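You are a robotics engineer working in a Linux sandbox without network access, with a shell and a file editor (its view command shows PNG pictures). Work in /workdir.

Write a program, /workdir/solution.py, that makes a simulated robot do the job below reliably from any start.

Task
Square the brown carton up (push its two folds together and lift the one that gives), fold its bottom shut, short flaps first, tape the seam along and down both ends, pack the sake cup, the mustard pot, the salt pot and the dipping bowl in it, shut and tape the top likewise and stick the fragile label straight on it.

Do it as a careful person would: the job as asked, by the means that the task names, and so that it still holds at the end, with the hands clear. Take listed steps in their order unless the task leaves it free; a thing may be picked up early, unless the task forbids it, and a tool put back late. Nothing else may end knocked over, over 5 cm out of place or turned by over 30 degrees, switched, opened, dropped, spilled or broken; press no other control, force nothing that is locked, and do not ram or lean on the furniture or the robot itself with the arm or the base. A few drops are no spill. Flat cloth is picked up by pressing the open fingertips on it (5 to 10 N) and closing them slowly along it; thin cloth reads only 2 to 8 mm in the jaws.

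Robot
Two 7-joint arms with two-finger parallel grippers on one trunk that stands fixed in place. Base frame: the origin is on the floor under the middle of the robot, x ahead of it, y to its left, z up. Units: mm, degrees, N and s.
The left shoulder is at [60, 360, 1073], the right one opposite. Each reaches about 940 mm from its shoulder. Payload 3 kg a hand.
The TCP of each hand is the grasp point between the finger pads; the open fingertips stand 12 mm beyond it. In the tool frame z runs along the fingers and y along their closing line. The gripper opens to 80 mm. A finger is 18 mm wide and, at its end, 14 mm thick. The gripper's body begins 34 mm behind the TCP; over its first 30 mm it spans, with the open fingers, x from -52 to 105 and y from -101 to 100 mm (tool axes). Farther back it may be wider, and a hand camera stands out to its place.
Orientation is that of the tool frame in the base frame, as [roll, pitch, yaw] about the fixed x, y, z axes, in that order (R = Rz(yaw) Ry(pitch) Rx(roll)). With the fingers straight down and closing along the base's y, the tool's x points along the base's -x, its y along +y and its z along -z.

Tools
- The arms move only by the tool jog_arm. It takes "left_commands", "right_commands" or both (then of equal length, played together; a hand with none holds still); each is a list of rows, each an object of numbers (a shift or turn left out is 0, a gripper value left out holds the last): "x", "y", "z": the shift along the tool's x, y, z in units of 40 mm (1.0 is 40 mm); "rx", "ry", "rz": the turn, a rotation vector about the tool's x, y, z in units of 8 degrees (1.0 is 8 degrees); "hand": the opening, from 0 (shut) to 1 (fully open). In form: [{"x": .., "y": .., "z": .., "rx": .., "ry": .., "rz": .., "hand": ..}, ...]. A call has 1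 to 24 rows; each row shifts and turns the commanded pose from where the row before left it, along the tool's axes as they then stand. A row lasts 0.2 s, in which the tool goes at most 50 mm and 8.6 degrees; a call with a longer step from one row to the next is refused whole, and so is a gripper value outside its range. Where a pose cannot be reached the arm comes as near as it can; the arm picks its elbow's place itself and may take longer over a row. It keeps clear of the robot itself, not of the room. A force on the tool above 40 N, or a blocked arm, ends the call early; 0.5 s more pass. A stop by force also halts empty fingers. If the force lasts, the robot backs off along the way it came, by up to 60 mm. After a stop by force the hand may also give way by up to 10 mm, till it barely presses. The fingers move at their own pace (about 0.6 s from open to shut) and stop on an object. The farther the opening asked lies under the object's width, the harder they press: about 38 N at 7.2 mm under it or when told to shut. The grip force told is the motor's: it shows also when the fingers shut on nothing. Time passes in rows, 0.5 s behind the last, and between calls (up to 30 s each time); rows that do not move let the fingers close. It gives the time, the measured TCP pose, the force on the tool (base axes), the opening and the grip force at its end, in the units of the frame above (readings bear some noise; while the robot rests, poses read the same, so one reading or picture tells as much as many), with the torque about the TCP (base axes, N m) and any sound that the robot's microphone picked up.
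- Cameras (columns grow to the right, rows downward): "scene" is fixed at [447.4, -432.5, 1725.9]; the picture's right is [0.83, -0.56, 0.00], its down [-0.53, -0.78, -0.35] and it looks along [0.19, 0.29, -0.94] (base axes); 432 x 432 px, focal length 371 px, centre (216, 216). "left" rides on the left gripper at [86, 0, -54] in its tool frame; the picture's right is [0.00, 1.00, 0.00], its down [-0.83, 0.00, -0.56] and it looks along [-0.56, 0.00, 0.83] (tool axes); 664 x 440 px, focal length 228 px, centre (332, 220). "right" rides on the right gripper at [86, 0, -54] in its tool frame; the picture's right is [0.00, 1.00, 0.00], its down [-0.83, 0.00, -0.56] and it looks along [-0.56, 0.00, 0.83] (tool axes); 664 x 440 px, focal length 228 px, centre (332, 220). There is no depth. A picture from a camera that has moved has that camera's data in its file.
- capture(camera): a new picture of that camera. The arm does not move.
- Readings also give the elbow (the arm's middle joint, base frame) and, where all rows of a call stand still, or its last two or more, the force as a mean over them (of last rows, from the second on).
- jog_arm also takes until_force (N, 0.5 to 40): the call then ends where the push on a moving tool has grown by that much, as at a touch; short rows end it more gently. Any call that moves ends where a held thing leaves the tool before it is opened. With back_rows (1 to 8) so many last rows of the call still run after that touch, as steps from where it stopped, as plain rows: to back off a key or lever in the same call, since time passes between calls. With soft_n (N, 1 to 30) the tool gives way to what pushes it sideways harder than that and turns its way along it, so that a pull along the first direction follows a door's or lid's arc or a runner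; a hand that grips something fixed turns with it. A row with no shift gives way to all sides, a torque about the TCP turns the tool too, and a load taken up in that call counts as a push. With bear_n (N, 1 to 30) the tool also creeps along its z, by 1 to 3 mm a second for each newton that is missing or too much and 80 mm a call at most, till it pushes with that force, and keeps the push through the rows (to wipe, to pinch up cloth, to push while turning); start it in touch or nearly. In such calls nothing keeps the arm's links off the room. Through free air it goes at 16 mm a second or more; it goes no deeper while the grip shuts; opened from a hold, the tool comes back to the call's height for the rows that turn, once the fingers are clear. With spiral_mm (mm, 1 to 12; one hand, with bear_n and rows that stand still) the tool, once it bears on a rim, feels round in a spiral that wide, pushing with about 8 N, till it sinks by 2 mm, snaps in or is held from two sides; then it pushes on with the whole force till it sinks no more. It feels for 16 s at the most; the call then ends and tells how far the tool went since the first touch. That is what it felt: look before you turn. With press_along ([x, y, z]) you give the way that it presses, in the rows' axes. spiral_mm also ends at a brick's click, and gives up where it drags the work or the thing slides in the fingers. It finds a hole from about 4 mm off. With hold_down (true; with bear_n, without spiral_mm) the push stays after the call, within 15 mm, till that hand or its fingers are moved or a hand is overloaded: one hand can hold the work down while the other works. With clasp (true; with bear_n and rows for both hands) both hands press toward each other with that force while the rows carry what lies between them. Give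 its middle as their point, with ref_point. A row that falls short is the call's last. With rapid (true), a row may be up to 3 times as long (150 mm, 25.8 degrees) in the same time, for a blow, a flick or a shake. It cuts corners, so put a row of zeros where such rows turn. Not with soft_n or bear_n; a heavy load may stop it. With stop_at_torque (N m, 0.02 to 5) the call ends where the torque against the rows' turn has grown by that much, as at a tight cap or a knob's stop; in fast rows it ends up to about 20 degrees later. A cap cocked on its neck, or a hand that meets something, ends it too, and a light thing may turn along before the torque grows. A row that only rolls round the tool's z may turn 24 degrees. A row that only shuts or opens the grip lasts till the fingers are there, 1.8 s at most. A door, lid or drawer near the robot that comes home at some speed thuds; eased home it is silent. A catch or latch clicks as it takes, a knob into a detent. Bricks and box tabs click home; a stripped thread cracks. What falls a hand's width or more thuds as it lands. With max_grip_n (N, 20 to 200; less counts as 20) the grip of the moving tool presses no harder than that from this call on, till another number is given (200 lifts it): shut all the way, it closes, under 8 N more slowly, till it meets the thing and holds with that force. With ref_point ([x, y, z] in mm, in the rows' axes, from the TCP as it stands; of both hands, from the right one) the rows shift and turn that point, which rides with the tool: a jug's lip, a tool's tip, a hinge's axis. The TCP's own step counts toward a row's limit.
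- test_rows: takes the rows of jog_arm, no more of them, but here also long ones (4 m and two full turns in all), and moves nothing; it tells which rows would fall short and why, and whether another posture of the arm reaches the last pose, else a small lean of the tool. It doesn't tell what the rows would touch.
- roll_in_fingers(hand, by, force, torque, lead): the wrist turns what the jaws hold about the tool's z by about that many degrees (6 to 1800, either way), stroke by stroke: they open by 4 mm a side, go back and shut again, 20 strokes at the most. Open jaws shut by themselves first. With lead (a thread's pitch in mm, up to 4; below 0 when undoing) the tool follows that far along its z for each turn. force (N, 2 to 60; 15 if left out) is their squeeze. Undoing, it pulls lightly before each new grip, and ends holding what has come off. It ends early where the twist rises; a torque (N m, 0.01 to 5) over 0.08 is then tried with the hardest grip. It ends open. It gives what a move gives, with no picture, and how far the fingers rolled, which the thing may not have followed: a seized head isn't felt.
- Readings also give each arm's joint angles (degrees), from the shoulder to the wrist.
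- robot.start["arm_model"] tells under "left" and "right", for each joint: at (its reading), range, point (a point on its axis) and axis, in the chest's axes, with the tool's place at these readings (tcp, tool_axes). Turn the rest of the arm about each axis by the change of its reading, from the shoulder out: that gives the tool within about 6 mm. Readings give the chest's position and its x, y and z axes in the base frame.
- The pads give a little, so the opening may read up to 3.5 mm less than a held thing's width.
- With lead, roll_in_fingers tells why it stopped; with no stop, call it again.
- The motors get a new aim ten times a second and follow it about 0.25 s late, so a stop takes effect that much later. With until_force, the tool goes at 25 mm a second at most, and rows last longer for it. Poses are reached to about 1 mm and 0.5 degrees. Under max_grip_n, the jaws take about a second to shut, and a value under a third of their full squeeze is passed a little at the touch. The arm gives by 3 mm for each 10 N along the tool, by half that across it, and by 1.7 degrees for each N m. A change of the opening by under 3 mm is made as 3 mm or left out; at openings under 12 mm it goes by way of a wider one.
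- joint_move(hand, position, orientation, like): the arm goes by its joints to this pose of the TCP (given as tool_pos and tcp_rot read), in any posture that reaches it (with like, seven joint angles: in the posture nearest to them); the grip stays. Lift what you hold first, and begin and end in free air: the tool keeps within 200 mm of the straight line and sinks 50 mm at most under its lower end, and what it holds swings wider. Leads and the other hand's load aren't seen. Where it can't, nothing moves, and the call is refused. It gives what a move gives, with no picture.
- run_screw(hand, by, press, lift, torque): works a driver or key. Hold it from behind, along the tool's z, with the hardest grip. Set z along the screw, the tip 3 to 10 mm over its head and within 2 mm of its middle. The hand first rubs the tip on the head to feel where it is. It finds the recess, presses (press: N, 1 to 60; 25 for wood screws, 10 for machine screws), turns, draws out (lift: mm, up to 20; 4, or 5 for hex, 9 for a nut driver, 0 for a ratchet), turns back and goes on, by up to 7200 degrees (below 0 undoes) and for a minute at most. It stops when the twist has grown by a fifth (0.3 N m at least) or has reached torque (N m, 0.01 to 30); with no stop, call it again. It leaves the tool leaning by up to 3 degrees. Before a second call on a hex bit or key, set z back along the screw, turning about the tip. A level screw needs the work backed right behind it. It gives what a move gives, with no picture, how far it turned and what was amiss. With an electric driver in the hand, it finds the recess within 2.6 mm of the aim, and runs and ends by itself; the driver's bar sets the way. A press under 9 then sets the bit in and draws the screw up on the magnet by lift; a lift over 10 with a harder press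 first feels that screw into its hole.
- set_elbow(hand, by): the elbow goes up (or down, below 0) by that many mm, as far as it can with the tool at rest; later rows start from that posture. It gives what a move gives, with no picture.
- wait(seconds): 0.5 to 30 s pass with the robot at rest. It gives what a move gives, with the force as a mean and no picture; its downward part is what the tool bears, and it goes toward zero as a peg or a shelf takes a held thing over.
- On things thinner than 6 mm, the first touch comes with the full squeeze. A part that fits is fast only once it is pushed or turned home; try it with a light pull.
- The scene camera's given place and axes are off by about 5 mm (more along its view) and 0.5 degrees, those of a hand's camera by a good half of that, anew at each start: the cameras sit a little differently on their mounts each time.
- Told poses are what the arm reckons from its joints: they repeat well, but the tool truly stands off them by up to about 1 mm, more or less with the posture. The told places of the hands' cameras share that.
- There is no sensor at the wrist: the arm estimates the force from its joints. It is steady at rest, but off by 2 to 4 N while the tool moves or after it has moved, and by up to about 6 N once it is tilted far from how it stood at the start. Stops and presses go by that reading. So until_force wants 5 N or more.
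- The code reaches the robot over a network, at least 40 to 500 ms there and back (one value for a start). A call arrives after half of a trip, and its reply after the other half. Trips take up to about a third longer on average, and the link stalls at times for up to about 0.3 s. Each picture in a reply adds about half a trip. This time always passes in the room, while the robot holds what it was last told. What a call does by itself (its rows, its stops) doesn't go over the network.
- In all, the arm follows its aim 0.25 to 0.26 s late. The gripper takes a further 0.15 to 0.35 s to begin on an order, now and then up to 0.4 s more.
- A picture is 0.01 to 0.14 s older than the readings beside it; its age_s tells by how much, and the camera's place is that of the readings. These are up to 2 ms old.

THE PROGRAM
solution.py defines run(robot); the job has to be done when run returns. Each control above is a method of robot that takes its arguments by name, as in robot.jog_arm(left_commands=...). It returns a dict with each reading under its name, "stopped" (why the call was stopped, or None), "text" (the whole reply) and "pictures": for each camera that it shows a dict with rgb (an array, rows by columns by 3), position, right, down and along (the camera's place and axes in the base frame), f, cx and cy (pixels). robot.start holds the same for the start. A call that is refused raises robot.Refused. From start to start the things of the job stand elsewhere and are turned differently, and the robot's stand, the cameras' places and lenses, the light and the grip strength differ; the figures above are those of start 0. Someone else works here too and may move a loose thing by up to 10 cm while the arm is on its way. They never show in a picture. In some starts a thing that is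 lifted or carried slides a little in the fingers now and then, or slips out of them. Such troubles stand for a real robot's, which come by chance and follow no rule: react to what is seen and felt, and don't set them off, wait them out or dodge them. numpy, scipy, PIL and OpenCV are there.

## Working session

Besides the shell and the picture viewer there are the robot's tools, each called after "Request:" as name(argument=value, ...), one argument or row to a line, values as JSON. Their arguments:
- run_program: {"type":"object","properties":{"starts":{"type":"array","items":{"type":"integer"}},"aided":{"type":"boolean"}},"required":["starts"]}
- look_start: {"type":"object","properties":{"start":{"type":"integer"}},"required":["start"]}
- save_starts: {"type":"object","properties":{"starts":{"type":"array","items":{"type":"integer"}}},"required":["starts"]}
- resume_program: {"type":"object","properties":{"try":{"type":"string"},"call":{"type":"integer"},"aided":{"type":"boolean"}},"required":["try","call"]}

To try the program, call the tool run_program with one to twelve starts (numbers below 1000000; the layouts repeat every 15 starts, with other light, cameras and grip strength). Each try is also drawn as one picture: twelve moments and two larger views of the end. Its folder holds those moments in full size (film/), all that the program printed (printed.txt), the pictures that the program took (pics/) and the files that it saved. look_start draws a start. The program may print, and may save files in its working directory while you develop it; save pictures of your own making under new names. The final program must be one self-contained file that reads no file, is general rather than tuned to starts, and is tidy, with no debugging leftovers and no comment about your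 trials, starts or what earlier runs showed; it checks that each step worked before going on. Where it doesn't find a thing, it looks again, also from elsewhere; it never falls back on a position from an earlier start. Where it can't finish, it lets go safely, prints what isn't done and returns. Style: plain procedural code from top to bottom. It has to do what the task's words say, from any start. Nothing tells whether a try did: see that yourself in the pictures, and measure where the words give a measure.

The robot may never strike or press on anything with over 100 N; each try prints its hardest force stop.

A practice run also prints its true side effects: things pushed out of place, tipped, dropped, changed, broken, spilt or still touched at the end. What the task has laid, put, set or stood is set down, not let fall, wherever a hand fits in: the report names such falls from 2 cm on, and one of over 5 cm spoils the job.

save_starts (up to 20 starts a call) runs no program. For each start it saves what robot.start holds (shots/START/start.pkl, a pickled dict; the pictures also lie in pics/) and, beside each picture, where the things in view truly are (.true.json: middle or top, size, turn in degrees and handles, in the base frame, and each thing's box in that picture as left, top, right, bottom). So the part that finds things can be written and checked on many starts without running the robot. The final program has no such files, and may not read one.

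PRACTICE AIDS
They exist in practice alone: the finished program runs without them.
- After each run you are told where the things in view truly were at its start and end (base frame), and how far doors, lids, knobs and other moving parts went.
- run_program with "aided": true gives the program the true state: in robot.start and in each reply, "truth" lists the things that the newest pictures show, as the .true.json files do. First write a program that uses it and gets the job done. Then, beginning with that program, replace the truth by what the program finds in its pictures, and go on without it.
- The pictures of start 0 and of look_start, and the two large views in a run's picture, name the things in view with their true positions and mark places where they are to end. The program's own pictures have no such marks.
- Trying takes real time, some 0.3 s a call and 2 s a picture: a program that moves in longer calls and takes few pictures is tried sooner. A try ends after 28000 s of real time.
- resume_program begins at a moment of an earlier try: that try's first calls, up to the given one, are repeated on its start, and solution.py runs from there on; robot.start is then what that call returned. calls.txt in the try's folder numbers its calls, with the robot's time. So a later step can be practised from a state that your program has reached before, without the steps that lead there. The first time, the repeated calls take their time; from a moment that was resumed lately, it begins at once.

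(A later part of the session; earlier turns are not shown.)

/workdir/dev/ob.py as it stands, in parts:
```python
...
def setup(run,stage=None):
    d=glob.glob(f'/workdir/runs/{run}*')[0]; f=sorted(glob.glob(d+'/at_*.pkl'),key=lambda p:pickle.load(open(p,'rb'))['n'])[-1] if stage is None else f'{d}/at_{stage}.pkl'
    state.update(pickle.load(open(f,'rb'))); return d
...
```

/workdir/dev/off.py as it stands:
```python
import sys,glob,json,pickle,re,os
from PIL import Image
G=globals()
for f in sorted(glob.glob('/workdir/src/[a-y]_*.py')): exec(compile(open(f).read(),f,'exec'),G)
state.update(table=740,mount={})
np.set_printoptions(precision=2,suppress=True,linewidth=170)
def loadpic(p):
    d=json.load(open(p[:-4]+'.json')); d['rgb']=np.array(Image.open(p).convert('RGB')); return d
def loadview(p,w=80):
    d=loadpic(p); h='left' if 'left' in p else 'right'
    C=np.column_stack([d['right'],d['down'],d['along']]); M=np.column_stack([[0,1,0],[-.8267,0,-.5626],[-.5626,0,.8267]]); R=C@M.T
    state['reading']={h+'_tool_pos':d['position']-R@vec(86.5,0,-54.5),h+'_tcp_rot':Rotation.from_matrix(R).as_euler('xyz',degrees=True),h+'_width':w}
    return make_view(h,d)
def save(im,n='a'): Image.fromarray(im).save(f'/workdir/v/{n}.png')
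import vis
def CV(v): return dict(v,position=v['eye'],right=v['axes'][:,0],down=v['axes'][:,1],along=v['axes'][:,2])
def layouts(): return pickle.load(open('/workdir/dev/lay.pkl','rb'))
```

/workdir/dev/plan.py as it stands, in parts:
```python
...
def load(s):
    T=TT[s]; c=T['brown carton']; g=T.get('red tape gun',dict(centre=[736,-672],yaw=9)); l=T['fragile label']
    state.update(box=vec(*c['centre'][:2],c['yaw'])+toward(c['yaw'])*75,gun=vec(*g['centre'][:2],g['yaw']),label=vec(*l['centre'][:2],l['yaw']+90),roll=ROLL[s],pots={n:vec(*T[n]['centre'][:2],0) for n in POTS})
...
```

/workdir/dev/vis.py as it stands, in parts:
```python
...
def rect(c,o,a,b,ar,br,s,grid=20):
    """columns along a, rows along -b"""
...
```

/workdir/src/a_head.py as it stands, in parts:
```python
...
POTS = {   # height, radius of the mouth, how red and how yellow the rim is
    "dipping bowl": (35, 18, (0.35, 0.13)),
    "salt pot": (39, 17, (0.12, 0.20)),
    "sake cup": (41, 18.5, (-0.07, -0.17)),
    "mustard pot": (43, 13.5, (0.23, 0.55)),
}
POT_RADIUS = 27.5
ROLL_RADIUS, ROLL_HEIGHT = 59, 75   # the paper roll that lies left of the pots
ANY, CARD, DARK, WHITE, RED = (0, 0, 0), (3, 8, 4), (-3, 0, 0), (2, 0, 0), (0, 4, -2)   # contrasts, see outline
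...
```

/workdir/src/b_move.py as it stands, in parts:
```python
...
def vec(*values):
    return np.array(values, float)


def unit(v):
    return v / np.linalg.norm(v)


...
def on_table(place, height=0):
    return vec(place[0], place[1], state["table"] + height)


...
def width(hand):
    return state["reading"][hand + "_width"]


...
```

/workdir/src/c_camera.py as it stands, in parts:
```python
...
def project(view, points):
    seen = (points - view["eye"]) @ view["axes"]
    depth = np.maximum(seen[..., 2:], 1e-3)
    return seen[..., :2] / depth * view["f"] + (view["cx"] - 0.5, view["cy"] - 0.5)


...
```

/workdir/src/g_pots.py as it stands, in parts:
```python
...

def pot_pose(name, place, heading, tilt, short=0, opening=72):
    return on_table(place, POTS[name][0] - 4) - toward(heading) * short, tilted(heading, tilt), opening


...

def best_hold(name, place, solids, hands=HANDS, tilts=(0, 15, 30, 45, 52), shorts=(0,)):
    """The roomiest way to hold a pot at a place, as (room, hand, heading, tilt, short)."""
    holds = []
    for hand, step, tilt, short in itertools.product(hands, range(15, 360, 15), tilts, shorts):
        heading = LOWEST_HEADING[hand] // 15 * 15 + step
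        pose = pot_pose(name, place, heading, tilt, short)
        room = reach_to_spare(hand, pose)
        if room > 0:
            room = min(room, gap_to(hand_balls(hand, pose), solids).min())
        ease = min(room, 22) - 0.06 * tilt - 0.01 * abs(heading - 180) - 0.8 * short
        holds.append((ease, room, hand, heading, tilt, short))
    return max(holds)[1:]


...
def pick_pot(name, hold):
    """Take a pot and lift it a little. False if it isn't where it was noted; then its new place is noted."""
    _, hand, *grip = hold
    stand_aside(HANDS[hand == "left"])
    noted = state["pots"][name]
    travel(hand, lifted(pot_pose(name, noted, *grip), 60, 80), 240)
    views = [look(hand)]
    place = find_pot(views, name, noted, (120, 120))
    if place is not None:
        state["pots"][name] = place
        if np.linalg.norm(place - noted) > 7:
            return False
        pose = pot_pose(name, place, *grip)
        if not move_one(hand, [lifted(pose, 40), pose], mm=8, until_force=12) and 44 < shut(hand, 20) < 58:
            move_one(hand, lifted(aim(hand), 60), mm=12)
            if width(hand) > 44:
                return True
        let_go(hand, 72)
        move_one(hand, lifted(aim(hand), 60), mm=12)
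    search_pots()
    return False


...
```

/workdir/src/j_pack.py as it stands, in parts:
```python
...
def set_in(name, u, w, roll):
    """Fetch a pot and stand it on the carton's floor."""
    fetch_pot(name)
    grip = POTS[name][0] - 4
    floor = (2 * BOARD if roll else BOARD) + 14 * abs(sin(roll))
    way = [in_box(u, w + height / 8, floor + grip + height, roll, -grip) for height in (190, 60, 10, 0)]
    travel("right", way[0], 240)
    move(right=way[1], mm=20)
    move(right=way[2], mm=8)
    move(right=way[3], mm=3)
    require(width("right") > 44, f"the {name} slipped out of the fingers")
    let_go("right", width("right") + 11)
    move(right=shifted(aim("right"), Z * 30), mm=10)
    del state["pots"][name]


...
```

Request:
resume_program(
  try="044_start13",
  call=80,
  aided=true,
)

```text
start 13: the program ran to its end; ended at 865 s after 202 calls; force stops 0; side effects: none; picture: runs/045_start13/film.png
truly, at the start (base frame, mm): brown carton middle [731.0, -73.0, 742.0], turned -93.0 degrees; sake cup middle [625.0, 235.0, 760.0], turned 134.0 degrees; brown carton inside top [686.0, -71.0, 818.0], turned -93.0 degrees; mustard pot middle [718.0, 243.0, 761.0], turned -49.0 degrees; salt pot middle [894.0, 91.0, 759.0], turned -24.0 degrees; dipping bowl middle [649.0, 121.0, 757.0], turned 172.0 degrees; fragile label middle [862.0, 282.0, 815.0], turned -81.0 degrees; brown carton back bottom flap middle [634.0, -218.0, 751.0], turned to 0.0 degrees (shut 90.0, open 0.0); brown carton front bottom flap middle [642.0, -68.0, 742.0], turned to 0.0 degrees (shut 90.0, open 0.0); brown carton left bottom flap middle [648.0, -39.0, 748.0], turned to 0.0 degrees (shut 90.0, open 0.0); brown carton back wall middle [723.0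, -223.0, 751.0], turned to 178.0 degrees (shut 90.0, open 0.0); brown carton left wall middle [733.0, -43.0, 748.0], turned to 2.0 degrees (shut 90.0, open 0.0); brown carton back top flap middle [811.0, -228.0, 751.0], turned to 0.0 degrees (shut 90.0, open 0.0); label feeder middle [887.0, 286.0, 777.0], turned -81.0 degrees; brown carton left top flap middle [817.0, -48.0, 748.0], turned to 0.0 degrees (shut 90.0, open 0.0); brown carton front top flap middle [820.0, -78.0, 742.0], turned to 0.0 degrees (shut 90.0, open 0.0)
truly, at the end (base frame, mm): brown carton middle [597.0, -259.0, 792.0], turned 85.0 degrees; sake cup middle [625.0, 235.0, 760.0], turned 134.0 degrees; brown carton inside top [674.0, -265.0, 748.0], turned 85.0 degrees; mustard pot middle [719.0, 247.0, 761.0], turned -45.0 degrees; salt pot middle [894.0, 91.0, 759.0], turned -24.0 degrees; dipping bowl middle [626.0, -333.0, 765.0], turned 14.0 degrees; fragile label middle [862.0, 282.0, 815.0], turned -81.0 degrees; brown carton right top flap middle [684.0, -141.0, 874.0], turned to -23.4 degrees (shut 90.0, open 0.0); brown carton left top flap middle [664.0, -386.0, 873.0], turned to -27.9 degrees (shut 90.0, open 0.0); brown carton front top flap middle [572.0, -256.0, 871.0], turned to -42.7 degrees (shut 90.0, open 0.0); brown carton right wall middle [684.0, -156.0, 792.0], turned to 87.5 degrees (shut 90.0, open 0.0); brown carton left wall middle [665.0, -369.0, 792.0], turned to 87.5 degrees (shut 90.0, open 0.0); brown carton back top flap middle [775.0, -268.0, 873.0], turned to -38.8 degrees (shut 90.0, open 0.0); label feeder middle [887.0, 286.0, 777.0], turned -81.0 degrees; brown carton right bottom flap middle [682.0, -194.0, 746.0], turned to 89.9 degrees (shut 90.0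, open 0.0); brown carton left bottom flap middle [667.0, -330.0, 746.0], turned to 89.9 degrees (shut 90.0, open 0.0)
truly, parts that move: brown carton back bottom flap turns from 90 (shut) to 0 (open) degrees: 0 at the start, 0 to 90.3 on the way, 90.2 at the end; brown carton front bottom flap turns from 90 (shut) to 0 (open) degrees: 0 at the start, -0.1 to 90.3 on the way, 90.2 at the end; brown carton left bottom flap turns from 90 (shut) to 0 (open) degrees: 0 at the start, 0 to 144.8 on the way, 89.9 at the end; brown carton back wall turns from 90 (shut) to 0 (open) degrees: 178 at the start, 91 to 178 on the way, 92.5 at the end; brown carton left wall turns from 90 (shut) to 0 (open) degrees: 2 at the start, 2 to 89 on the way, 87.5 at the end; brown carton back top flap turns from 90 (shut) to 0 (open) degrees: 0 at the start, -79.5 to 1 on the way, -38.8 at the end; brown carton left top flap turns from 90 (shut) to 0 (open) degrees: 0 at the start, -59.7 to 0 on the way, -27.9 at the end; brown carton front top flap turns from 90 (shut) to 0 (open) degrees: 0 at the start, -86.4 to 1 on the way, -42.7 at the end
FAILED in pack_pots 279 RuntimeError('the mustard pot could not be taken')
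```

```bash
cd /workdir; dev/lg 045 tape_seam:13
```

```text
runs/045_start13
89 tape_seam:13 R[1,-4,-9]w22 heard: rip C[641,-250,866]/-20/90 lw=87 gun[815,-233,1023]/-21t90
90 tape_seam:14 R[-2,-4,-6]w22 heard: rip, rip C[641,-250,866]/-20/90 lw=87 gun[813,-232,1068]/-22t90
91 tape_seam:15 R[-3,-4,-1]w22  C[641,-250,866]/-20/90 lw=87 gun[773,-216,1080]/-20t90
92 tape_seam:17 R[-3,-4,2]w22 heard: rip, rip, rip C[641,-250,866]/-20/90 lw=87 gun[681,-181,1080]/-20t90
93 tape_seam:21 L[-2,-2,-1]w20  C[641,-249,866]/-20/90 lw=87
94 tape_seam:22 L[0,-1,-1]w70  C[641,-250,866]/-20/90 lw=87 gun[680,-181,1080]/-20t90
95 tape_seam:23 L[-3,-1,8]w70  C[641,-250,866]/-20/90 lw=87
96 tape_seam:24 R[-3,-3,-2]w22 heard: rip, rip, rip, rip C[641,-250,866]/-20/90 lw=87 gun[493,-112,1052]/-21t90
97 tape_seam:24 R[-5,-3,-1]w22  C[641,-250,866]/-20/90 lw=87 gun[484,-108,1050]/-21t90
98 tape_seam:25 R[-7,-2,-5]w22  C[641,-250,866]/-20/90 lw=87 gun[443,-93,1003]/-21t90
99 tape_seam:26 R[-8,-1,-8]w22 heard: rip C[643,-250,866]/-20/90 lw=87 gun[442,-93,950]/-21t90
100 tape_seam:27 R[-9,-1,-10]w22 heard: rip, snap C[643,-250,866]/-20/90 lw=87 gun[510,-118,1008]/-20t90
101 tape_seam:28 R[-5,-3,-7]w22  C[643,-250,866]/-20/90 lw=87 gun[476,-106,1011]/-20t90
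102 tape_seam:31 R[-4,-3,-8]w22  C[643,-250,866]/-20/90 lw=87 gun[732,-437,1084]/-50t56
103 tape_seam:31 R[0,-1,-3]w22  C[643,-250,866]/-20/90 lw=87 gun[822,-478,780]/1t1
104 lay_gun:1 R[1,-1,-2]w22 TOUCH8 C[643,-250,866]/-20/90 lw=87 gun[822,-479,769]/1
105 lay_gun:2 R[1,-1,1]w56  C[643,-250,866]/-20/90 lw=87
106 lay_gun:3 R[-2,-2,1]w56  C[643,-250,866]/-20/90 lw=87
107 tape_seam:35 L[-2,-2,0]w70 R[1,-2,-1]w56  C[643,-250,866]/-20/90 lw=87
108 locate_box:3 L[-1,-2,0]w80 R[1,-2,-2]w80  C[643,-250,866]/-20/90 lw=87
110 locate_box:4 cap right C[643,-250,866]/-20/90 lw=87
   find_box [] -> (([ 673.1, -179.1,  -21.2]), (0.637562616241167)) true [ 672.5 -179.   -20. ]
== open_top 110
111 turn_over:11 L[-1,-2,-2]w60 R[-4,-2,-3]w60  C[643,-250,866]/-20/90 lw=87
112 turn_over:12 L[2,5,-2]w60 R[-8,-9,-3]w60  C[644,-248,866]/-21/90 lw=87
113 turn_over:13 L[3,6,-8]w60 R[-9,-11,-3]w60  C[639,-247,911]/-15/89 lw=88
114 turn_over:13 L[4,6,-7]w60 R[-9,-11,-1]w60  C[639,-247,865]/39/89 lw=88
115 turn_over:15 L[4,7,-6]w60 R[-9,-11,0]w60  C[639,-246,852]/71/89 lw=88
116 turn_over:16 L[-2,-2,-6]w60 R[-5,-3,-5]w60  C[639,-246,848]/71/87 lw=88
117 turn_over:17 L[2,8,-3]w60 R[-9,-12,-2]w60  C[640,-244,850]/70/88 lw=88
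118 turn_over:18 L[2,7,-7]w60 R[-7,-10,-4]w60  C[626,-239,868]/159/86 lw=88
119 turn_over:18 L[2,6,-5]w60 R[-7,-10,-5]w60  C[626,-239,805]/159/86 lw=88
120 turn_over:20 L[1,5,-5]w60 R[-9,-11,-1]w60  C[626,-239,792]/159/86 lw=88
121 turn_over:21 L[-2,-1,-3]w60 R[-5,-3,-4]w60  C[624,-241,792]/159/90 lw=88
122 locate_box:3 L[-2,-1,0]w80 R[-1,-2,0]w80  C[624,-241,792]/159/90 lw=88
123 locate_box:3 L[-1,-2,1]w80 R[-1,-1,0]w80  C[624,-241,792]/159/90 lw=88
125 locate_box:4 cap right C[624,-241,792]/159/90 lw=88
   find_box [] -> (([ 650.2, -169.3,  -21.2]), (0.6558509455472699)) true [ 648.5 -168.   -21. ]
126 splay_flaps:8 L[-1,-2,-2]w64 R[-1,-2,0]w64  C[624,-241,792]/159/90 lw=88
127 splay_flaps:9 L[-1,-2,5]w64 R[0,0,4]w64  C[623,-242,792]/159/90 bt=-74 ft=-81 lw=88
128 splay_flaps:9 L[-1,-2,4]w64 R[0,-1,4]w64  C[623,-242,792]/159/90 bt=-80 ft=-86 lw=88
129 splay_flaps:10 L[0,0,-1]w64 R[-2,-1,0]w64  C[623,-242,792]/159/90 bt=-39 ft=-43 lw=88
130 stand_aside:3 L[1,-1,0]w80  C[623,-242,792]/159/90 bt=-39 ft=-43 lw=88
131 turn_box:11 R[-1,-1,0]w44  C[623,-242,792]/159/90 bt=-39 ft=-43 lw=88
132 turn_box:12 R[-1,-2,1]w44  C[623,-242,792]/159/90 bt=-39 ft=-43 lw=88
133 turn_box:13 R[-1,-2,1]w3  C[623,-237,792]/156/90 bt=-39 ft=-42 lw=88
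134 turn_box:14 R[1,0,0]w3  C[602,-261,793]/88/90 bt=-39 ft=-42 lw=88
135 turn_box:15 R[1,-1,0]w43  C[602,-260,792]/88/90 bt=-39 ft=-42 lw=88
136 turn_box:16 R[0,-1,-2]w43  C[602,-260,792]/88/90 bt=-39 ft=-42 lw=88
137 locate_box:3 L[-2,-2,0]w80 R[1,-2,-1]w80  C[602,-260,792]/88/90 bt=-39 ft=-42 lw=88
139 locate_box:4 cap right C[602,-260,792]/88/90 bt=-39 ft=-42 lw=88
   find_box [] -> (([ 678.6, -260.5,  -92.5]), (0.565832293783217)) true [ 679. -260.  -92.]
140 splay_flaps:8 L[-1,-2,-2]w64 R[-1,0,0]w63  C[602,-260,792]/88/90 bt=-39 ft=-42 lw=88
141 splay_flaps:9 L[-1,-2,2]w64 R[-1,2,2]w63  C[599,-256,792]/85/90 bt=-39 ft=-42 lt=-60 lw=88 rt=-52
142 splay_flaps:10 L[-1,-2,-1]w64 R[-2,0,-1]w63  C[599,-255,792]/85/90 bt=-39 ft=-42 lt=-28 lw=88 rt=-24
143 locate_box:3 L[-2,-2,-1]w80 R[0,-1,0]w80  C[599,-255,792]/85/90 bt=-39 ft=-42 lt=-28 lw=88 rt=-24
145 locate_box:4 cap right C[599,-255,792]/85/90 bt=-39 ft=-42 lt=-28 lw=88 rt=-24
   find_box [] -> (([ 674.8, -259.9,  -94.8]), (0.5676902691673105)) true [ 675.5 -258.5  -95. ]
== pack_pots 145
146 stand_aside:3 L[-1,-2,0]w80  C[599,-255,792]/85/90 bt=-39 ft=-42 lt=-28 lw=88 rt=-24
147 pick_pot:5 R[1,0,0]w80  C[599,-255,792]/85/90 bt=-39 ft=-42 rt=-24 feed[887,286,777]/-81
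148 pick_pot:6 cap right C[599,-255,792]/85/90 bt=-39 ft=-42 rt=-24
   find_pot ['dipping bowl'] -> [649.2 119.5   0. ]
149 pick_pot:13 R[-2,-2,0]w73  C[599,-255,792]/85/90 bt=-39 ft=-42 rt=-24
150 pick_pot:13 R[-2,-2,0]w54  C[599,-255,792]/85/90 bt=-39 ft=-42 rt=-24 bowl[648,118,757]
151 pick_pot:14 R[0,-1,-1]w54  C[599,-255,792]/85/90 bt=-39 ft=-42 rt=-24 bowl[639,124,817]
   pick_pot ['dipping bowl'] -> True
152 set_in:6 R[0,-2,1]w53  C[599,-255,792]/85/90 bt=-39 ft=-42 lt=-28 lw=88 rt=-24 bowl[653,-197,966]t7
153 set_in:6 R[0,-1,1]w53  C[599,-255,792]/85/90 bt=-39 ft=-42 lt=-28 lw=88 rt=-24 bowl[655,-286,958]t17
154 set_in:7 R[-1,-1,1]w53  C[599,-255,792]/85/90 bt=-39 ft=-42 lt=-28 lw=88 bowl[638,-285,828]t17
155 set_in:8 R[0,-1,1]w53  C[598,-257,792]/85/90 ft=-42 lt=-28 lw=88 bowl[631,-283,777]t17
156 set_in:9 R[1,0,9]w53  C[598,-259,792]/85/90 ft=-49 lt=-28 lw=88 bowl[631,-283,771]t17
157 set_in:11 R[0,-2,2]w65  C[598,-259,792]/85/90 ft=-49 lt=-28 lw=88 bowl[630,-285,764]t11
158 set_in:12 R[0,-3,1]w65  C[598,-259,792]/85/90 ft=-43 lt=-28 lw=88
159 push_to_end:2 R[0,0,0]w65  C[598,-259,792]/85/90 ft=-43 lw=88 rt=-24
160 push_to_end:3 R[0,0,0]w0  C[598,-259,792]/85/90 ft=-43 lw=88 rt=-24
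161 push_to_end:4 R[1,-1,4]w0  C[597,-258,792]/85/90 ft=-43 lt=-28 lw=88 bowl[628,-305,765]t1
162 push_to_end:5 R[0,-2,1]w56  C[597,-259,792]/85/90 ft=-43 lt=-28 lw=88 bowl[626,-333,765]
163 push_to_end:6 R[0,-2,2]w45  C[597,-259,792]/85/90 ft=-43 lw=88 rt=-23
164 pack_pots:9 R[-1,0,2]w45  C[597,-259,792]/85/90 bt=-39 ft=-43 lt=-28 lw=88 rt=-23
165 locate_box:3 L[-2,-1,1]w80 R[0,-1,1]w80  C[597,-259,792]/85/90 bt=-39 ft=-43 lt=-28 lw=88 rt=-23
167 locate_box:4 cap right C[597,-259,792]/85/90 bt=-39 ft=-43 lt=-28 lw=88 rt=-23
   find_box [] -> (([ 673.1, -265.2,  -95.8]), (0.589921225185394)) true [ 674.  -262.5  -95. ]
168 stand_aside:3 R[0,-1,0]w80  C[597,-259,792]/85/90 bt=-39 ft=-43 lt=-28 lw=88 rt=-23
169 pick_pot:5 L[-2,0,2]w80  C[597,-259,792]/85/90 bt=-39 ft=-43 lt=-28 lw=88 rt=-23
   find_pot ['mustard pot'] -> [718.2 242.    0. ]
171 pick_pot:13 L[0,-1,2]w72  C[597,-259,792]/85/90 bt=-39 ft=-43 lt=-28 lw=88 rt=-23
172 pick_pot:13 L[-2,0,5]w40  C[597,-259,792]/85/90 bt=-39 ft=-43 lt=-28 lw=88 rt=-23 must[719,244,761]
173 pick_pot:17 L[-1,-1,0]w72  C[597,-259,792]/85/90 bt=-39 ft=-43 lt=-28 lw=88 rt=-23
174 pick_pot:18 L[-1,0,1]w72  C[597,-259,792]/85/90 bt=-39 ft=-43 lt=-28 lw=88 rt=-23
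175 search_pots:5 L[-2,1,1]w80  C[597,-259,792]/85/90 bt=-39 ft=-43 lt=-28 lw=88 rt=-23
177 search_pots:5 L[-1,0,0]w80  C[597,-259,792]/85/90 bt=-39 ft=-43 lt=-28 lw=88 rt=-23
179 search_pots:5 L[-1,-2,0]w80  C[597,-259,792]/85/90 bt=-39 ft=-43 lt=-28 lw=88 rt=-23
180 search_pots:5 L[-2,-1,1]w80  C[597,-259,792]/85/90 bt=-39 ft=-43 lt=-28 lw=88 rt=-23
   find_pot ['salt pot'] -> [893.   90.2   0. ]
   find_pot ['sake cup'] -> [624.8 234.    0. ]
   find_pot ['mustard pot'] -> [718.8 243.5   0. ]
   pick_pot ['mustard pot'] -> False
182 pick_pot:5 L[-1,-2,2]w80  C[597,-259,792]/85/90 bt=-39 ft=-43 lt=-28 lw=88 rt=-23
183 pick_pot:5 L[-1,-1,2]w80  C[597,-259,792]/85/90 bt=-39 ft=-43 lt=-28 lw=88 rt=-23
   find_pot ['mustard pot'] -> [719.2 242.8   0. ]
185 pick_pot:13 L[-1,-1,2]w72  C[597,-259,792]/85/90 bt=-39 ft=-43 lt=-28 lw=88 rt=-23
186 pick_pot:13 L[-1,-1,3]w42  C[597,-259,792]/85/90 bt=-39 ft=-43 lt=-28 lw=88 rt=-23
187 pick_pot:17 L[-1,-1,3]w72  C[597,-259,792]/85/90 bt=-39 ft=-43 lt=-28 lw=88 rt=-23
188 pick_pot:18 L[-2,-1,1]w72  C[597,-259,792]/85/90 bt=-39 ft=-43 lt=-28 lw=88 rt=-23
189 search_pots:5 L[0,1,0]w80  C[597,-259,792]/85/90 bt=-39 ft=-43 lt=-28 lw=88 rt=-23
191 search_pots:5 L[-2,0,1]w80  C[597,-259,792]/85/90 bt=-39 ft=-43 lt=-28 lw=88 rt=-23
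193 search_pots:5 L[0,-4,0]w80  C[597,-259,792]/85/90 bt=-39 ft=-43 lt=-28 lw=88 rt=-23
194 search_pots:5 L[-3,-2,2]w80  C[597,-259,792]/85/90 bt=-39 ft=-43 lt=-28 lw=88 rt=-23
   find_pot ['salt pot'] -> [893.  90.   0.]
   find_pot ['sake cup'] -> [624.8 234.    0. ]
   find_pot ['mustard pot'] -> [719. 244.   0.]
   pick_pot ['mustard pot'] -> False
196 pick_pot:5 L[-2,-2,0]w80  C[597,-259,792]/85/90 bt=-39 ft=-43 lt=-28 lw=88 rt=-23
197 pick_pot:5 L[0,-2,2]w80  C[597,-259,792]/85/90 bt=-39 ft=-43 lt=-28 lw=88 rt=-23
   find_pot ['mustard pot'] -> [719.2 243.5   0. ]
199 pick_pot:13 L[-2,-2,1]w72  C[597,-259,792]/85/90 bt=-39 ft=-43 lt=-28 lw=88 rt=-23
200 pick_pot:13 L[-1,-2,1]w42  C[597,-259,792]/85/90 bt=-39 ft=-43 lt=-28 lw=88 rt=-23 must[719,245,761]
201 pick_pot:17 L[-1,-2,1]w72  C[597,-259,792]/85/90 bt=-39 ft=-43 lt=-28 lw=88 rt=-23
202 pick_pot:18 L[0,-2,1]w72  C[597,-259,792]/85/90 bt=-39 ft=-43 lt=-28 lw=88 rt=-23
203 search_pots:5 L[-1,0,1]w80  C[597,-259,792]/85/90 bt=-39 ft=-43 lt=-28 lw=88 rt=-23
205 search_pots:5 L[0,1,2]w80  C[597,-259,792]/85/90 bt=-39 ft=-43 lt=-28 lw=88 rt=-23
207 search_pots:5 L[-2,-2,2]w80  C[597,-259,792]/85/90 bt=-39 ft=-43 lt=-28 lw=88 rt=-23
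208 search_pots:5 L[-2,-4,0]w80  C[597,-259,792]/85/90 bt=-39 ft=-43 lt=-28 lw=88 rt=-23
   find_pot ['salt pot'] -> [893.5  90.5   0. ]
   find_pot ['sake cup'] -> [624.5 234.2   0. ]
   find_pot ['mustard pot'] -> [719.2 245.5   0. ]
   pick_pot ['mustard pot'] -> False
210 pick_pot:5 L[0,-2,0]w80  C[597,-259,792]/85/90 bt=-39 ft=-43 lt=-28 lw=88 rt=-23
211 pick_pot:5 L[0,-1,2]w80  C[597,-259,792]/85/90 bt=-39 ft=-43 lt=-28 lw=88 rt=-23
   find_pot ['mustard pot'] -> [718.8 244.    0. ]
213 pick_pot:13 L[-1,0,2]w72  C[597,-259,792]/85/90 bt=-39 ft=-43 lt=-28 lw=88 rt=-23
214 pick_pot:13 L[-1,0,2]w42  C[597,-259,792]/85/90 bt=-39 ft=-43 lt=-28 lw=88 rt=-23 must[719,246,761]
215 pick_pot:17 L[-1,0,2]w72  C[597,-259,792]/85/90 bt=-39 ft=-43 lt=-28 lw=88 rt=-23
216 pick_pot:18 L[-1,-1,0]w72  C[597,-259,792]/85/90 bt=-39 ft=-43 lt=-28 lw=88 rt=-23
217 search_pots:5 L[-2,0,2]w80  C[597,-259,792]/85/90 bt=-39 ft=-43 lt=-28 lw=88 rt=-23
219 search_pots:5 L[-1,0,1]w80  C[597,-259,792]/85/90 bt=-39 ft=-43 lt=-28 lw=88 rt=-23
221 search_pots:5 L[-2,-1,1]w80  C[597,-259,792]/85/90 bt=-39 ft=-43 lt=-28 lw=88 rt=-23
222 search_pots:5 L[-2,-3,1]w80  C[597,-259,792]/85/90 bt=-39 ft=-43 lt=-28 lw=88 rt=-23
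   find_pot ['salt pot'] -> [893.2  90.    0. ]
   find_pot ['sake cup'] -> [624.8 234.2   0. ]
   find_pot ['mustard pot'] -> [718.8 245.8   0. ]
   pick_pot ['mustard pot'] -> False
224 pick_pot:5 L[-1,-1,1]w80  C[597,-259,792]/85/90 bt=-39 ft=-43 lt=-28 lw=88 rt=-23
225 pick_pot:5 L[-2,0,1]w80  C[597,-259,792]/85/90 bt=-39 ft=-43 lt=-28 lw=88 rt=-23
   find_pot ['mustard pot'] -> [718.8 244.5   0. ]
227 pick_pot:13 L[-2,-1,2]w72  C[597,-259,792]/85/90 bt=-39 ft=-43 lt=-28 lw=88 rt=-23
228 pick_pot:13 L[-2,0,2]w42  C[597,-259,792]/85/90 bt=-39 ft=-43 lt=-28 lw=88 rt=-23
229 pick_pot:17 L[-2,0,2]w71  C[597,-259,792]/85/90 bt=-39 ft=-43 lt=-28 lw=88 rt=-23
230 pick_pot:18 L[-2,-1,2]w71  C[597,-259,792]/85/90 bt=-39 ft=-43 lt=-28 lw=88 rt=-23
231 search_pots:5 L[-1,0,2]w80  C[597,-259,792]/85/90 bt=-39 ft=-43 lt=-28 lw=88 rt=-23
233 search_pots:5 L[-1,0,1]w80  C[597,-259,792]/85/90 bt=-39 ft=-43 lt=-28 lw=88 rt=-23
235 search_pots:5 L[-1,-1,1]w80  C[597,-259,792]/85/90 bt=-39 ft=-43 lt=-28 lw=88 rt=-23
236 search_pots:5 L[0,-2,1]w80  C[597,-259,792]/85/90 bt=-39 ft=-43 lt=-28 lw=88 rt=-23
   find_pot ['salt pot'] -> [893.2  90.5   0. ]
   find_pot ['sake cup'] -> [624.8 234.2   0. ]
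   find_pot ['mustard pot'] -> [719.2 246.2   0. ]
   pick_pot ['mustard pot'] -> False
238 pick_pot:5 L[-1,-1,2]w80  C[597,-259,792]/85/90 bt=-39 ft=-43 lt=-28 lw=88 rt=-23
239 pick_pot:5 L[-2,-1,1]w80  C[597,-259,792]/85/90 bt=-39 ft=-43 lt=-28 lw=88 rt=-23
   find_pot ['mustard pot'] -> [719.  245.8   0. ]
241 pick_pot:13 L[-2,-1,1]w71  C[597,-259,792]/85/90 bt=-39 ft=-43 lt=-28 lw=88 rt=-23
242 pick_pot:13 L[-2,-1,1]w42  C[597,-259,792]/85/90 bt=-39 ft=-43 lt=-28 lw=88 rt=-23 must[719,247,761]
243 pick_pot:17 L[-2,-1,1]w72  C[597,-259,792]/85/90 bt=-39 ft=-43 lt=-28 lw=88 rt=-23
244 pick_pot:18 L[0,-1,1]w72  C[597,-259,792]/85/90 bt=-39 ft=-43 lt=-28 lw=88 rt=-23
245 search_pots:5 L[0,0,2]w80  C[597,-259,792]/85/90 bt=-39 ft=-43 lt=-28 lw=88 rt=-23
247 search_pots:5 L[-1,2,1]w80  C[597,-259,792]/85/90 bt=-39 ft=-43 lt=-28 lw=88 rt=-23
249 search_pots:5 L[1,-2,0]w80  C[597,-259,792]/85/90 bt=-39 ft=-43 lt=-28 lw=88 rt=-23
250 search_pots:5 L[-1,-4,0]w80  C[597,-259,792]/85/90 bt=-39 ft=-43 lt=-28 lw=88 rt=-23
   find_pot ['salt pot'] -> [893.   89.8   0. ]
   find_pot ['sake cup'] -> [624.8 234.    0. ]
   find_pot ['mustard pot'] -> [719.2 246.    0. ]
   pick_pot ['mustard pot'] -> False
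252 pick_pot:5 L[-1,-2,0]w80  C[597,-259,792]/85/90 bt=-39 ft=-43 lt=-28 lw=88 rt=-23
253 pick_pot:5 L[-1,-1,1]w80  C[597,-259,792]/85/90 bt=-39 ft=-43 lt=-28 lw=88 rt=-23
   find_pot ['mustard pot'] -> [719.5 246.2   0. ]
255 pick_pot:13 L[-2,-1,2]w72  C[597,-259,792]/85/90 bt=-39 ft=-43 lt=-28 lw=88 rt=-23
256 pick_pot:13 L[-2,-1,2]w42  C[597,-259,792]/85/90 bt=-39 ft=-43 lt=-28 lw=88 rt=-23 must[719,248,761]
257 pick_pot:17 L[-2,-1,2]w72  C[597,-259,792]/85/90 bt=-39 ft=-43 lt=-28 lw=88 rt=-23
258 pick_pot:18 L[-1,-1,1]w72  C[597,-259,792]/85/90 bt=-39 ft=-43 lt=-28 lw=88 rt=-23
259 search_pots:5 L[1,0,0]w80  C[597,-259,792]/85/90 bt=-39 ft=-43 lt=-28 lw=88 rt=-23
261 search_pots:5 L[-2,1,1]w80  C[597,-259,792]/85/90 bt=-39 ft=-43 lt=-28 lw=88 rt=-23
263 search_pots:5 L[-2,-2,1]w80  C[597,-259,792]/85/90 bt=-39 ft=-43 lt=-28 lw=88 rt=-23
264 search_pots:5 L[0,-2,1]w80  C[597,-259,792]/85/90 bt=-39 ft=-43 lt=-28 lw=88 rt=-23
   find_pot ['salt pot'] -> [893.2  90.2   0. ]
   find_pot ['sake cup'] -> [624.8 234.    0. ]
   find_pot ['mustard pot'] -> [719.8 245.8   0. ]
   pick_pot ['mustard pot'] -> False
266 pick_pot:5 L[-2,-3,2]w80  C[597,-259,792]/85/90 bt=-39 ft=-43 lt=-28 lw=88 rt=-23
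267 pick_pot:5 L[-1,-1,1]w80  C[597,-259,792]/85/90 bt=-39 ft=-43 lt=-28 lw=88 rt=-23
   find_pot ['mustard pot'] -> [719.  246.8   0. ]
269 pick_pot:13 L[-2,-1,1]w72  C[597,-259,792]/85/90 bt=-39 ft=-43 lt=-28 lw=88 rt=-23
270 pick_pot:13 L[-2,-1,1]w42  C[597,-259,792]/85/90 bt=-39 ft=-43 lt=-28 lw=88 rt=-23 must[719,247,761]
271 pick_pot:17 L[-2,-1,1]w72  C[597,-259,792]/85/90 bt=-39 ft=-43 lt=-28 lw=88 rt=-23
272 pick_pot:18 L[-1,-1,-1]w72  C[597,-259,792]/85/90 bt=-39 ft=-43 lt=-28 lw=88 rt=-23
273 search_pots:5 L[-3,1,1]w80  C[597,-259,792]/85/90 bt=-39 ft=-43 lt=-28 lw=88 rt=-23
275 search_pots:5 L[-1,0,0]w80  C[597,-259,792]/85/90 bt=-39 ft=-43 lt=-28 lw=88 rt=-23
277 search_pots:5 L[-2,-2,1]w80  C[597,-259,792]/85/90 bt=-39 ft=-43 lt=-28 lw=88 rt=-23
278 search_pots:5 L[-1,-2,-2]w80  C[597,-259,792]/85/90 bt=-39 ft=-43 lt=-28 lw=88 rt=-23
   find_pot ['salt pot'] -> [893.2  90.5   0. ]
   find_pot ['sake cup'] -> [624.8 234.2   0. ]
   find_pot ['mustard pot'] -> [719.2 247.2   0. ]
   pick_pot ['mustard pot'] -> False
run:1164 pack_pots:1054 set_in:1021 fetch_pot:1009
281 run:13 cap right C[597,-259,792]/85/90 bt=-39 ft=-43 lt=-28 lw=88 rt=-23
282 run:13 cap scene C[597,-259,792]/85/90 bt=-39 ft=-43 lt=-28 lw=88 rt=-23
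```

```bash
cd /workdir/dev; sed -i 's/| cut -c1-${W:-170}/| cut -c1-${W:-170} | head -${N:-70}/' lg; python3 - <<'E'
from ob import *
TT=pickle.load(open('truth.pkl','rb'))
for n in POTS: print(n,{tuple(TT[s][n]['size']) for s in range(15)})
d=setup('045'); fs=sorted(glob.glob(d+'/pics/*_left.png')); 
out=[]
for n,p in (('m',(719,245)),('sake',(625,235)),('salt',(894,91)),('bowl',(649,121))):
    best=[]
    for f in fs[:12]+sorted(glob.glob('/workdir/runs/042*/pics/*_left.png'))+sorted(glob.glob(d+'/pics/*_right.png'))[:8]:
        v=loadview(f); P=vec(*p,760); px=project(v,P); e=v['eye']-P
        if 20<px[0]<640 and 20<px[1]<420 and v['clear'][int(px[1]),int(px[0])]: best.append((np.hypot(*e[:2])/np.linalg.norm(e)**2,f))
    col=[]
    for _,f in sorted(best)[::-1][:2]:
        v=loadview(f); P=vec(*p,740); e=v['eye']-P; a=unit(np.cross(Z,e)); col.append(vis.rect(CV(v),P,a,Z,(-40,40),(-30,80),3.5,10))
    out.append(np.vstack(col))
save(np.hstack(out))
E
```

```text
dipping bowl {(55.0, 55.0, 35.0)}
salt pot {(55.0, 55.0, 39.0)}
sake cup {(51.0, 51.0, 41.0)}
mustard pot {(55.0, 55.0, 43.0)}
```

View /workdir/v/a.png

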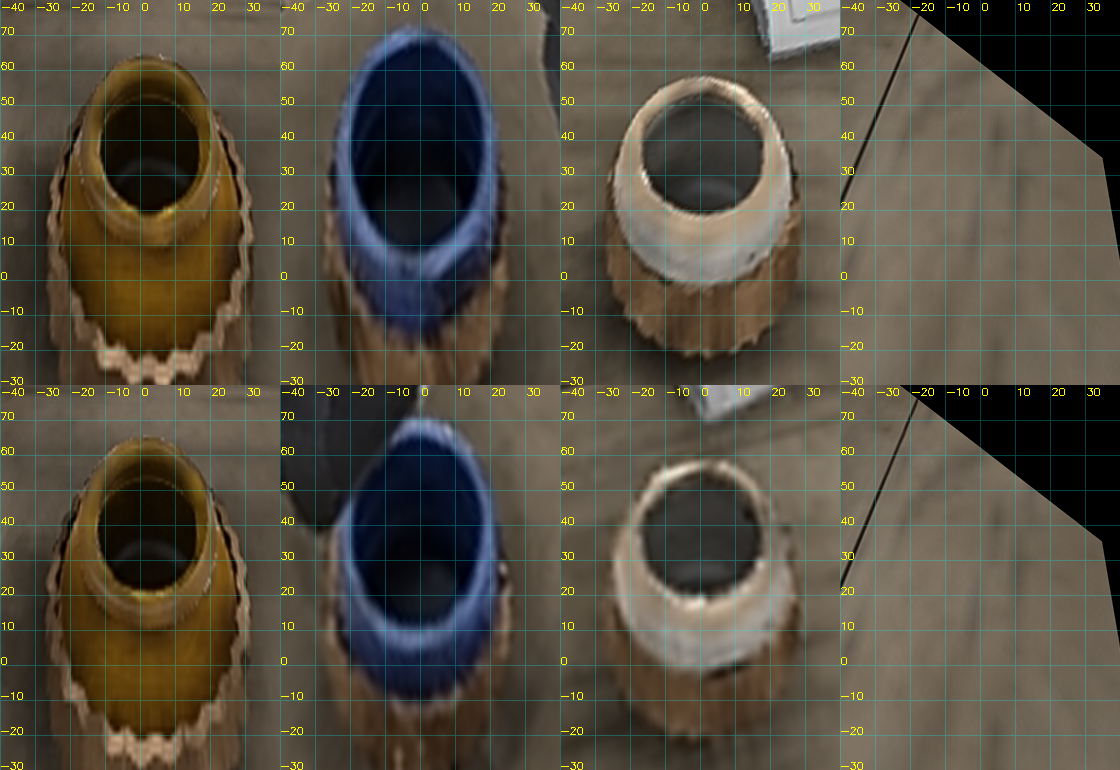

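```bash
cd /workdir; python3 - <<'E'
p='src/g_pots.py'; s=open(p).read()
s=s.replace("def pot_pose(name, place,","def pot_pose(place,").replace("on_table(place, POTS[name][0] - 4)","on_table(place, POT_GRIP)").replace("pot_pose(name, ","pot_pose(")
s=s.replace("def best_hold(name, place,","def best_hold(place,").replace("best_hold(name, ","best_hold(").replace("44 < shut","38 < shut").replace("width(hand) > 44","width(hand) > 38")
open(p,'w').write(s)
p='src/j_pack.py'; s=open(p).read()
s=s.replace("best_hold(name, ","best_hold(").replace("    grip = POTS[name][0] - 4\n","").replace("floor + grip + height, roll, -grip","floor + POT_GRIP + height, roll, -POT_GRIP").replace('width("right") > 44','width("right") > 38')
open(p,'w').write(s)
p='src/a_head.py'; s=open(p).read()
s=s.replace("POT_RADIUS = 27.5\n","POT_RADIUS, POT_GRIP = 27.5, 30      # with the TCP that high, the fingertips hold a pot's card sleeve\n")
open(p,'w').write(s)
E
cd dev; ./build from=045:pack_pots; python3 - <<'E'
from off import *
L=layouts(); out=[]
for s in (4,6,7,10,12,1):
    T,views,m=L[s]; v=views[8]; l=T['fragile label']['centre']
    out.append(vis.rect(CV(v),vec(0,0,775),-Y,X,(-l[1]-300,-l[1]+180),(560,1000),0.9,100))
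save(np.vstack([np.hstack(out[:3]),np.hstack(out[3:])]))
E
```

```text
resume 045_start13 call 145
built 1169
```

View /workdir/v/a.png

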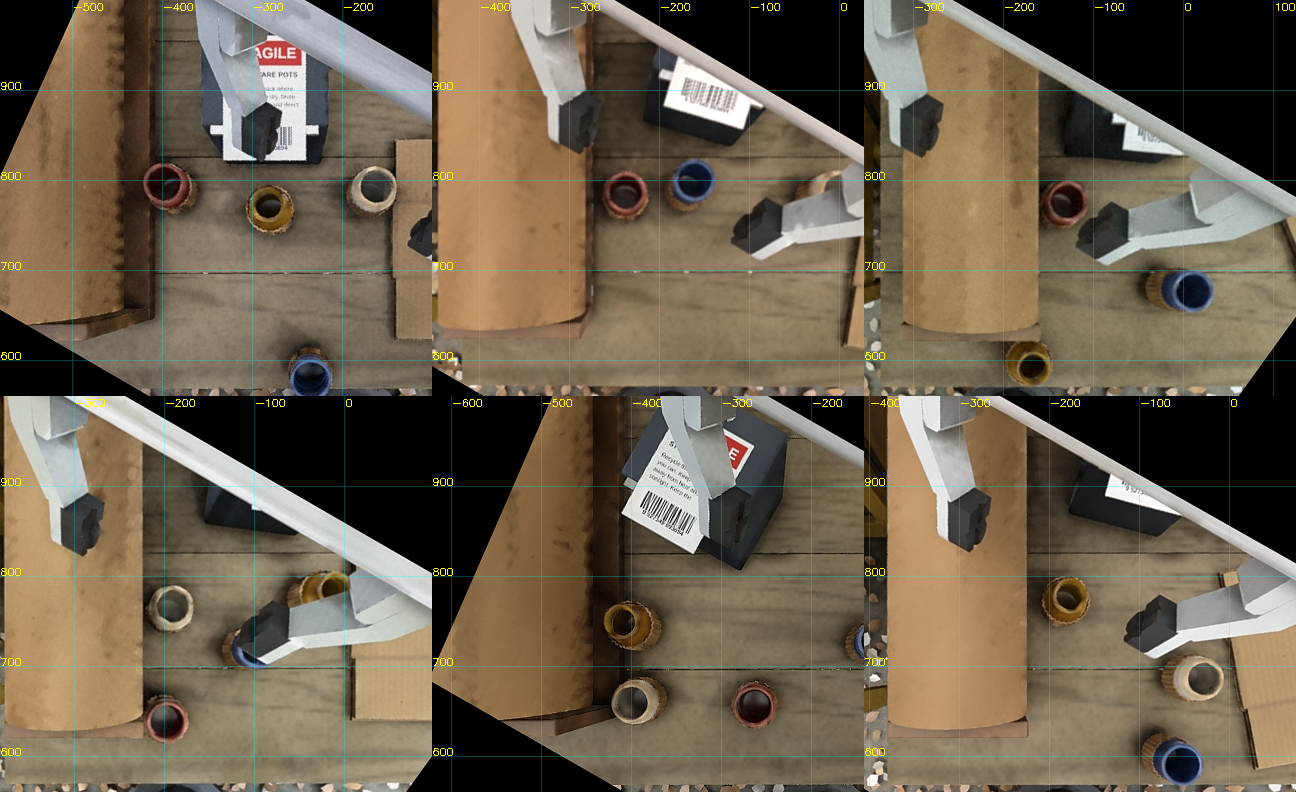

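Request:
resume_program(
  try="045_start13",
  call=145,
  aided=true,
)

```text
start 13: the program ran to its end; ended at 643 s after 42 calls; force stops 0; side effects: none; picture: runs/046_start13/film.png
truly, at the start (base frame, mm): brown carton middle [731.0, -73.0, 742.0], turned -93.0 degrees; sake cup middle [625.0, 235.0, 760.0], turned 134.0 degrees; brown carton inside top [686.0, -71.0, 818.0], turned -93.0 degrees; mustard pot middle [718.0, 243.0, 761.0], turned -49.0 degrees; salt pot middle [894.0, 91.0, 759.0], turned -24.0 degrees; dipping bowl middle [649.0, 121.0, 757.0], turned 172.0 degrees; fragile label middle [862.0, 282.0, 815.0], turned -81.0 degrees; brown carton back bottom flap middle [634.0, -218.0, 751.0], turned to 0.0 degrees (shut 90.0, open 0.0); brown carton front bottom flap middle [642.0, -68.0, 742.0], turned to 0.0 degrees (shut 90.0, open 0.0); brown carton left bottom flap middle [648.0, -39.0, 748.0], turned to 0.0 degrees (shut 90.0, open 0.0); brown carton back wall middle [723.0, -223.0, 751.0], turned to 178.0 degrees (shut 90.0, open 0.0); brown carton left wall middle [733.0, -43.0, 748.0], turned to 2.0 degrees (shut 90.0, open 0.0); brown carton back top flap middle [811.0, -228.0, 751.0], turned to 0.0 degrees (shut 90.0, open 0.0); label feeder middle [887.0, 286.0, 777.0], turned -81.0 degrees; brown carton left top flap middle [817.0, -48.0, 748.0], turned to 0.0 degrees (shut 90.0, open 0.0); brown carton front top flap middle [820.0, -78.0, 742.0], turned to 0.0 degrees (shut 90.0, open 0.0)
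truly, at the end (base frame, mm): brown carton middle [600.0, -259.0, 792.0], turned 85.0 degrees; sake cup middle [625.0, 235.0, 760.0], turned 134.0 degrees; brown carton inside top [676.0, -265.0, 748.0], turned 85.0 degrees; mustard pot middle [643.0, 33.0, 761.0], turned -52.0 degrees; salt pot middle [894.0, 91.0, 759.0], turned -24.0 degrees; dipping bowl middle [624.0, -332.0, 765.0], turned 11.0 degrees; fragile label middle [862.0, 282.0, 815.0], turned -81.0 degrees; brown carton right top flap middle [686.0, -140.0, 874.0], turned to -24.1 degrees (shut 90.0, open 0.0); brown carton right wall middle [686.0, -156.0, 792.0], turned to 87.5 degrees (shut 90.0, open 0.0); brown carton right bottom flap middle [684.0, -194.0, 746.0], turned to 89.9 degrees (shut 90.0, open 0.0); brown carton front bottom flap middle [638.0, -262.0, 742.0], turned to 90.1 degrees (shut 90.0, open 0.0); brown carton back bottom flap middle [715.0, -262.0, 742.0], turned to 90.2 degrees (shut 90.0, open 0.0); brown carton back wall middle [753.0, -266.0, 792.0], turned to 92.5 degrees (shut 90.0, open 0.0); brown carton back top flap middle [777.0, -268.0, 873.0], turned to -39.2 degrees (shut 90.0, open 0.0); label feeder middle [887.0, 286.0, 777.0], turned -81.0 degrees; brown carton left bottom flap middle [669.0, -331.0, 746.0], turned to 89.9 degrees (shut 90.0, open 0.0)
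truly, parts that move: brown carton back bottom flap turns from 90 (shut) to 0 (open) degrees: 0 at the start, 0 to 90.3 on the way, 90.2 at the end; brown carton front bottom flap turns from 90 (shut) to 0 (open) degrees: 0 at the start, 0 to 90.3 on the way, 90.1 at the end; brown carton left bottom flap turns from 90 (shut) to 0 (open) degrees: 0 at the start, 0 to 90 on the way, 89.9 at the end; brown carton back wall turns from 90 (shut) to 0 (open) degrees: 178 at the start, 92.5 to 178 on the way, 92.5 at the end; brown carton left wall turns from 90 (shut) to 0 (open) degrees: 2 at the start, 2 to 87.5 on the way, 87.5 at the end; brown carton back top flap turns from 90 (shut) to 0 (open) degrees: 0 at the start, -80.7 to 1 on the way, -39.2 at the end; brown carton left top flap turns from 90 (shut) to 0 (open) degrees: 0 at the start, -59 to 0 on the way, -27.5 at the end; brown carton front top flap turns from 90 (shut) to 0 (open) degrees: 0 at the start, -42.8 to 0 on the way, -42.8 at the end
FAILED in pack_pots 184 RuntimeError('stopped in row 5 (right hand): the held thing left the tool; the commanded pose is now the measured one')
```

```bash
cd /workdir; N=200 dev/lg 046 | grep -v "stand_aside\|locate_box\|find_pot\|pick_pot:[56]" | sed 's/ lw=8[78]//; s/ bt=-39//; s/ lt=-28//; s/ rt=-2[34]//' | cut -c1-130 | head -90
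```

```text
runs/046_start13
== pack_pots 145
149 pick_pot:13 R[-2,-2,-1]w73  C[604,-257,792]/85/90
150 pick_pot:13 R[-2,-2,-1]w54  C[604,-257,792]/85/90 bowl[648,119,757]
151 pick_pot:14 R[0,-2,-1]w54  C[604,-257,792]/85/90 bowl[640,124,817]
   pick_pot ['dipping bowl'] -> True
152 set_in:5 R[0,-1,1]w54  C[604,-257,792]/85/90 bowl[653,-197,967]t7 gun[823,-478,769]/1
153 set_in:5 R[1,-1,2]w54  C[604,-257,792]/85/90 bowl[655,-286,957]t17
154 set_in:6 R[1,-1,0]w54  C[604,-257,792]/85/90 bowl[639,-285,828]t17
155 set_in:7 R[2,-1,4]w54  C[604,-257,792]/85/90 bowl[632,-283,779]t17
156 set_in:8 R[2,-1,13]w54  C[604,-259,792]/84/90 bowl[632,-284,772]t18
157 set_in:10 R[1,-1,2]w65  C[603,-259,792]/84/90 bowl[631,-283,763]t10
158 set_in:11 R[1,-1,2]w65  C[602,-259,792]/85/90
159 push_to_end:2 R[-1,-1,0]w65  C[602,-259,792]/85/90
160 push_to_end:3 R[-1,-2,1]w0  C[602,-259,792]/85/90
161 push_to_end:4 R[0,0,5]w0  C[600,-259,792]/85/90 bowl[627,-305,765]
162 push_to_end:5 R[-2,0,1]w56  C[600,-259,792]/85/90 bowl[624,-332,765]
163 push_to_end:6 R[0,0,2]w45  C[600,-259,792]/85/90
164 pack_pots:9 R[1,-2,0]w45  C[600,-259,792]/85/90
   find_box [] -> (([ 676.5, -263.8,  -94.9]), (0.6000466156394951)) true [ 676.5 -262.5  -95. ]
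171 pick_pot:13 L[-1,-1,2]w72  C[600,-259,792]/85/90 ft=-43
172 pick_pot:13 L[-1,0,2]w54  C[600,-259,792]/85/90 ft=-43
173 pick_pot:14 L[-2,-1,-1]w54  C[600,-259,792]/85/90 ft=-43 must[718,244,821]
   pick_pot ['mustard pot'] -> True
174 shift_pot:11 L[-1,-2,0]w54  C[600,-259,792]/85/90 ft=-43 must[636,38,821]
175 shift_pot:12 L[-2,-1,0]w54  C[600,-259,792]/85/90 ft=-43 must[636,38,773]
176 shift_pot:13 L[-2,-1,4]w54  C[600,-259,792]/85/90 ft=-43 must[636,38,761]
177 shift_pot:14 L[-2,-2,2]w72  C[600,-259,792]/85/90 ft=-43 must[637,38,761]
178 shift_pot:15 L[-1,-1,0]w72  C[600,-259,792]/85/90 ft=-43
182 pick_pot:13 R[-1,-3,1]w72  C[600,-259,792]/85/90
183 pick_pot:13 R[-1,-2,1]w54  C[600,-259,792]/85/90 must[636,36,761]
184 pick_pot:14 R[0,-2,1]w50 stopped in row 5 (right hand): the held thing left the tool; the commanded pose is now the measured o
186 run:13 cap right C[600,-259,792]/85/90
187 run:13 cap scene C[600,-259,792]/85/90
```

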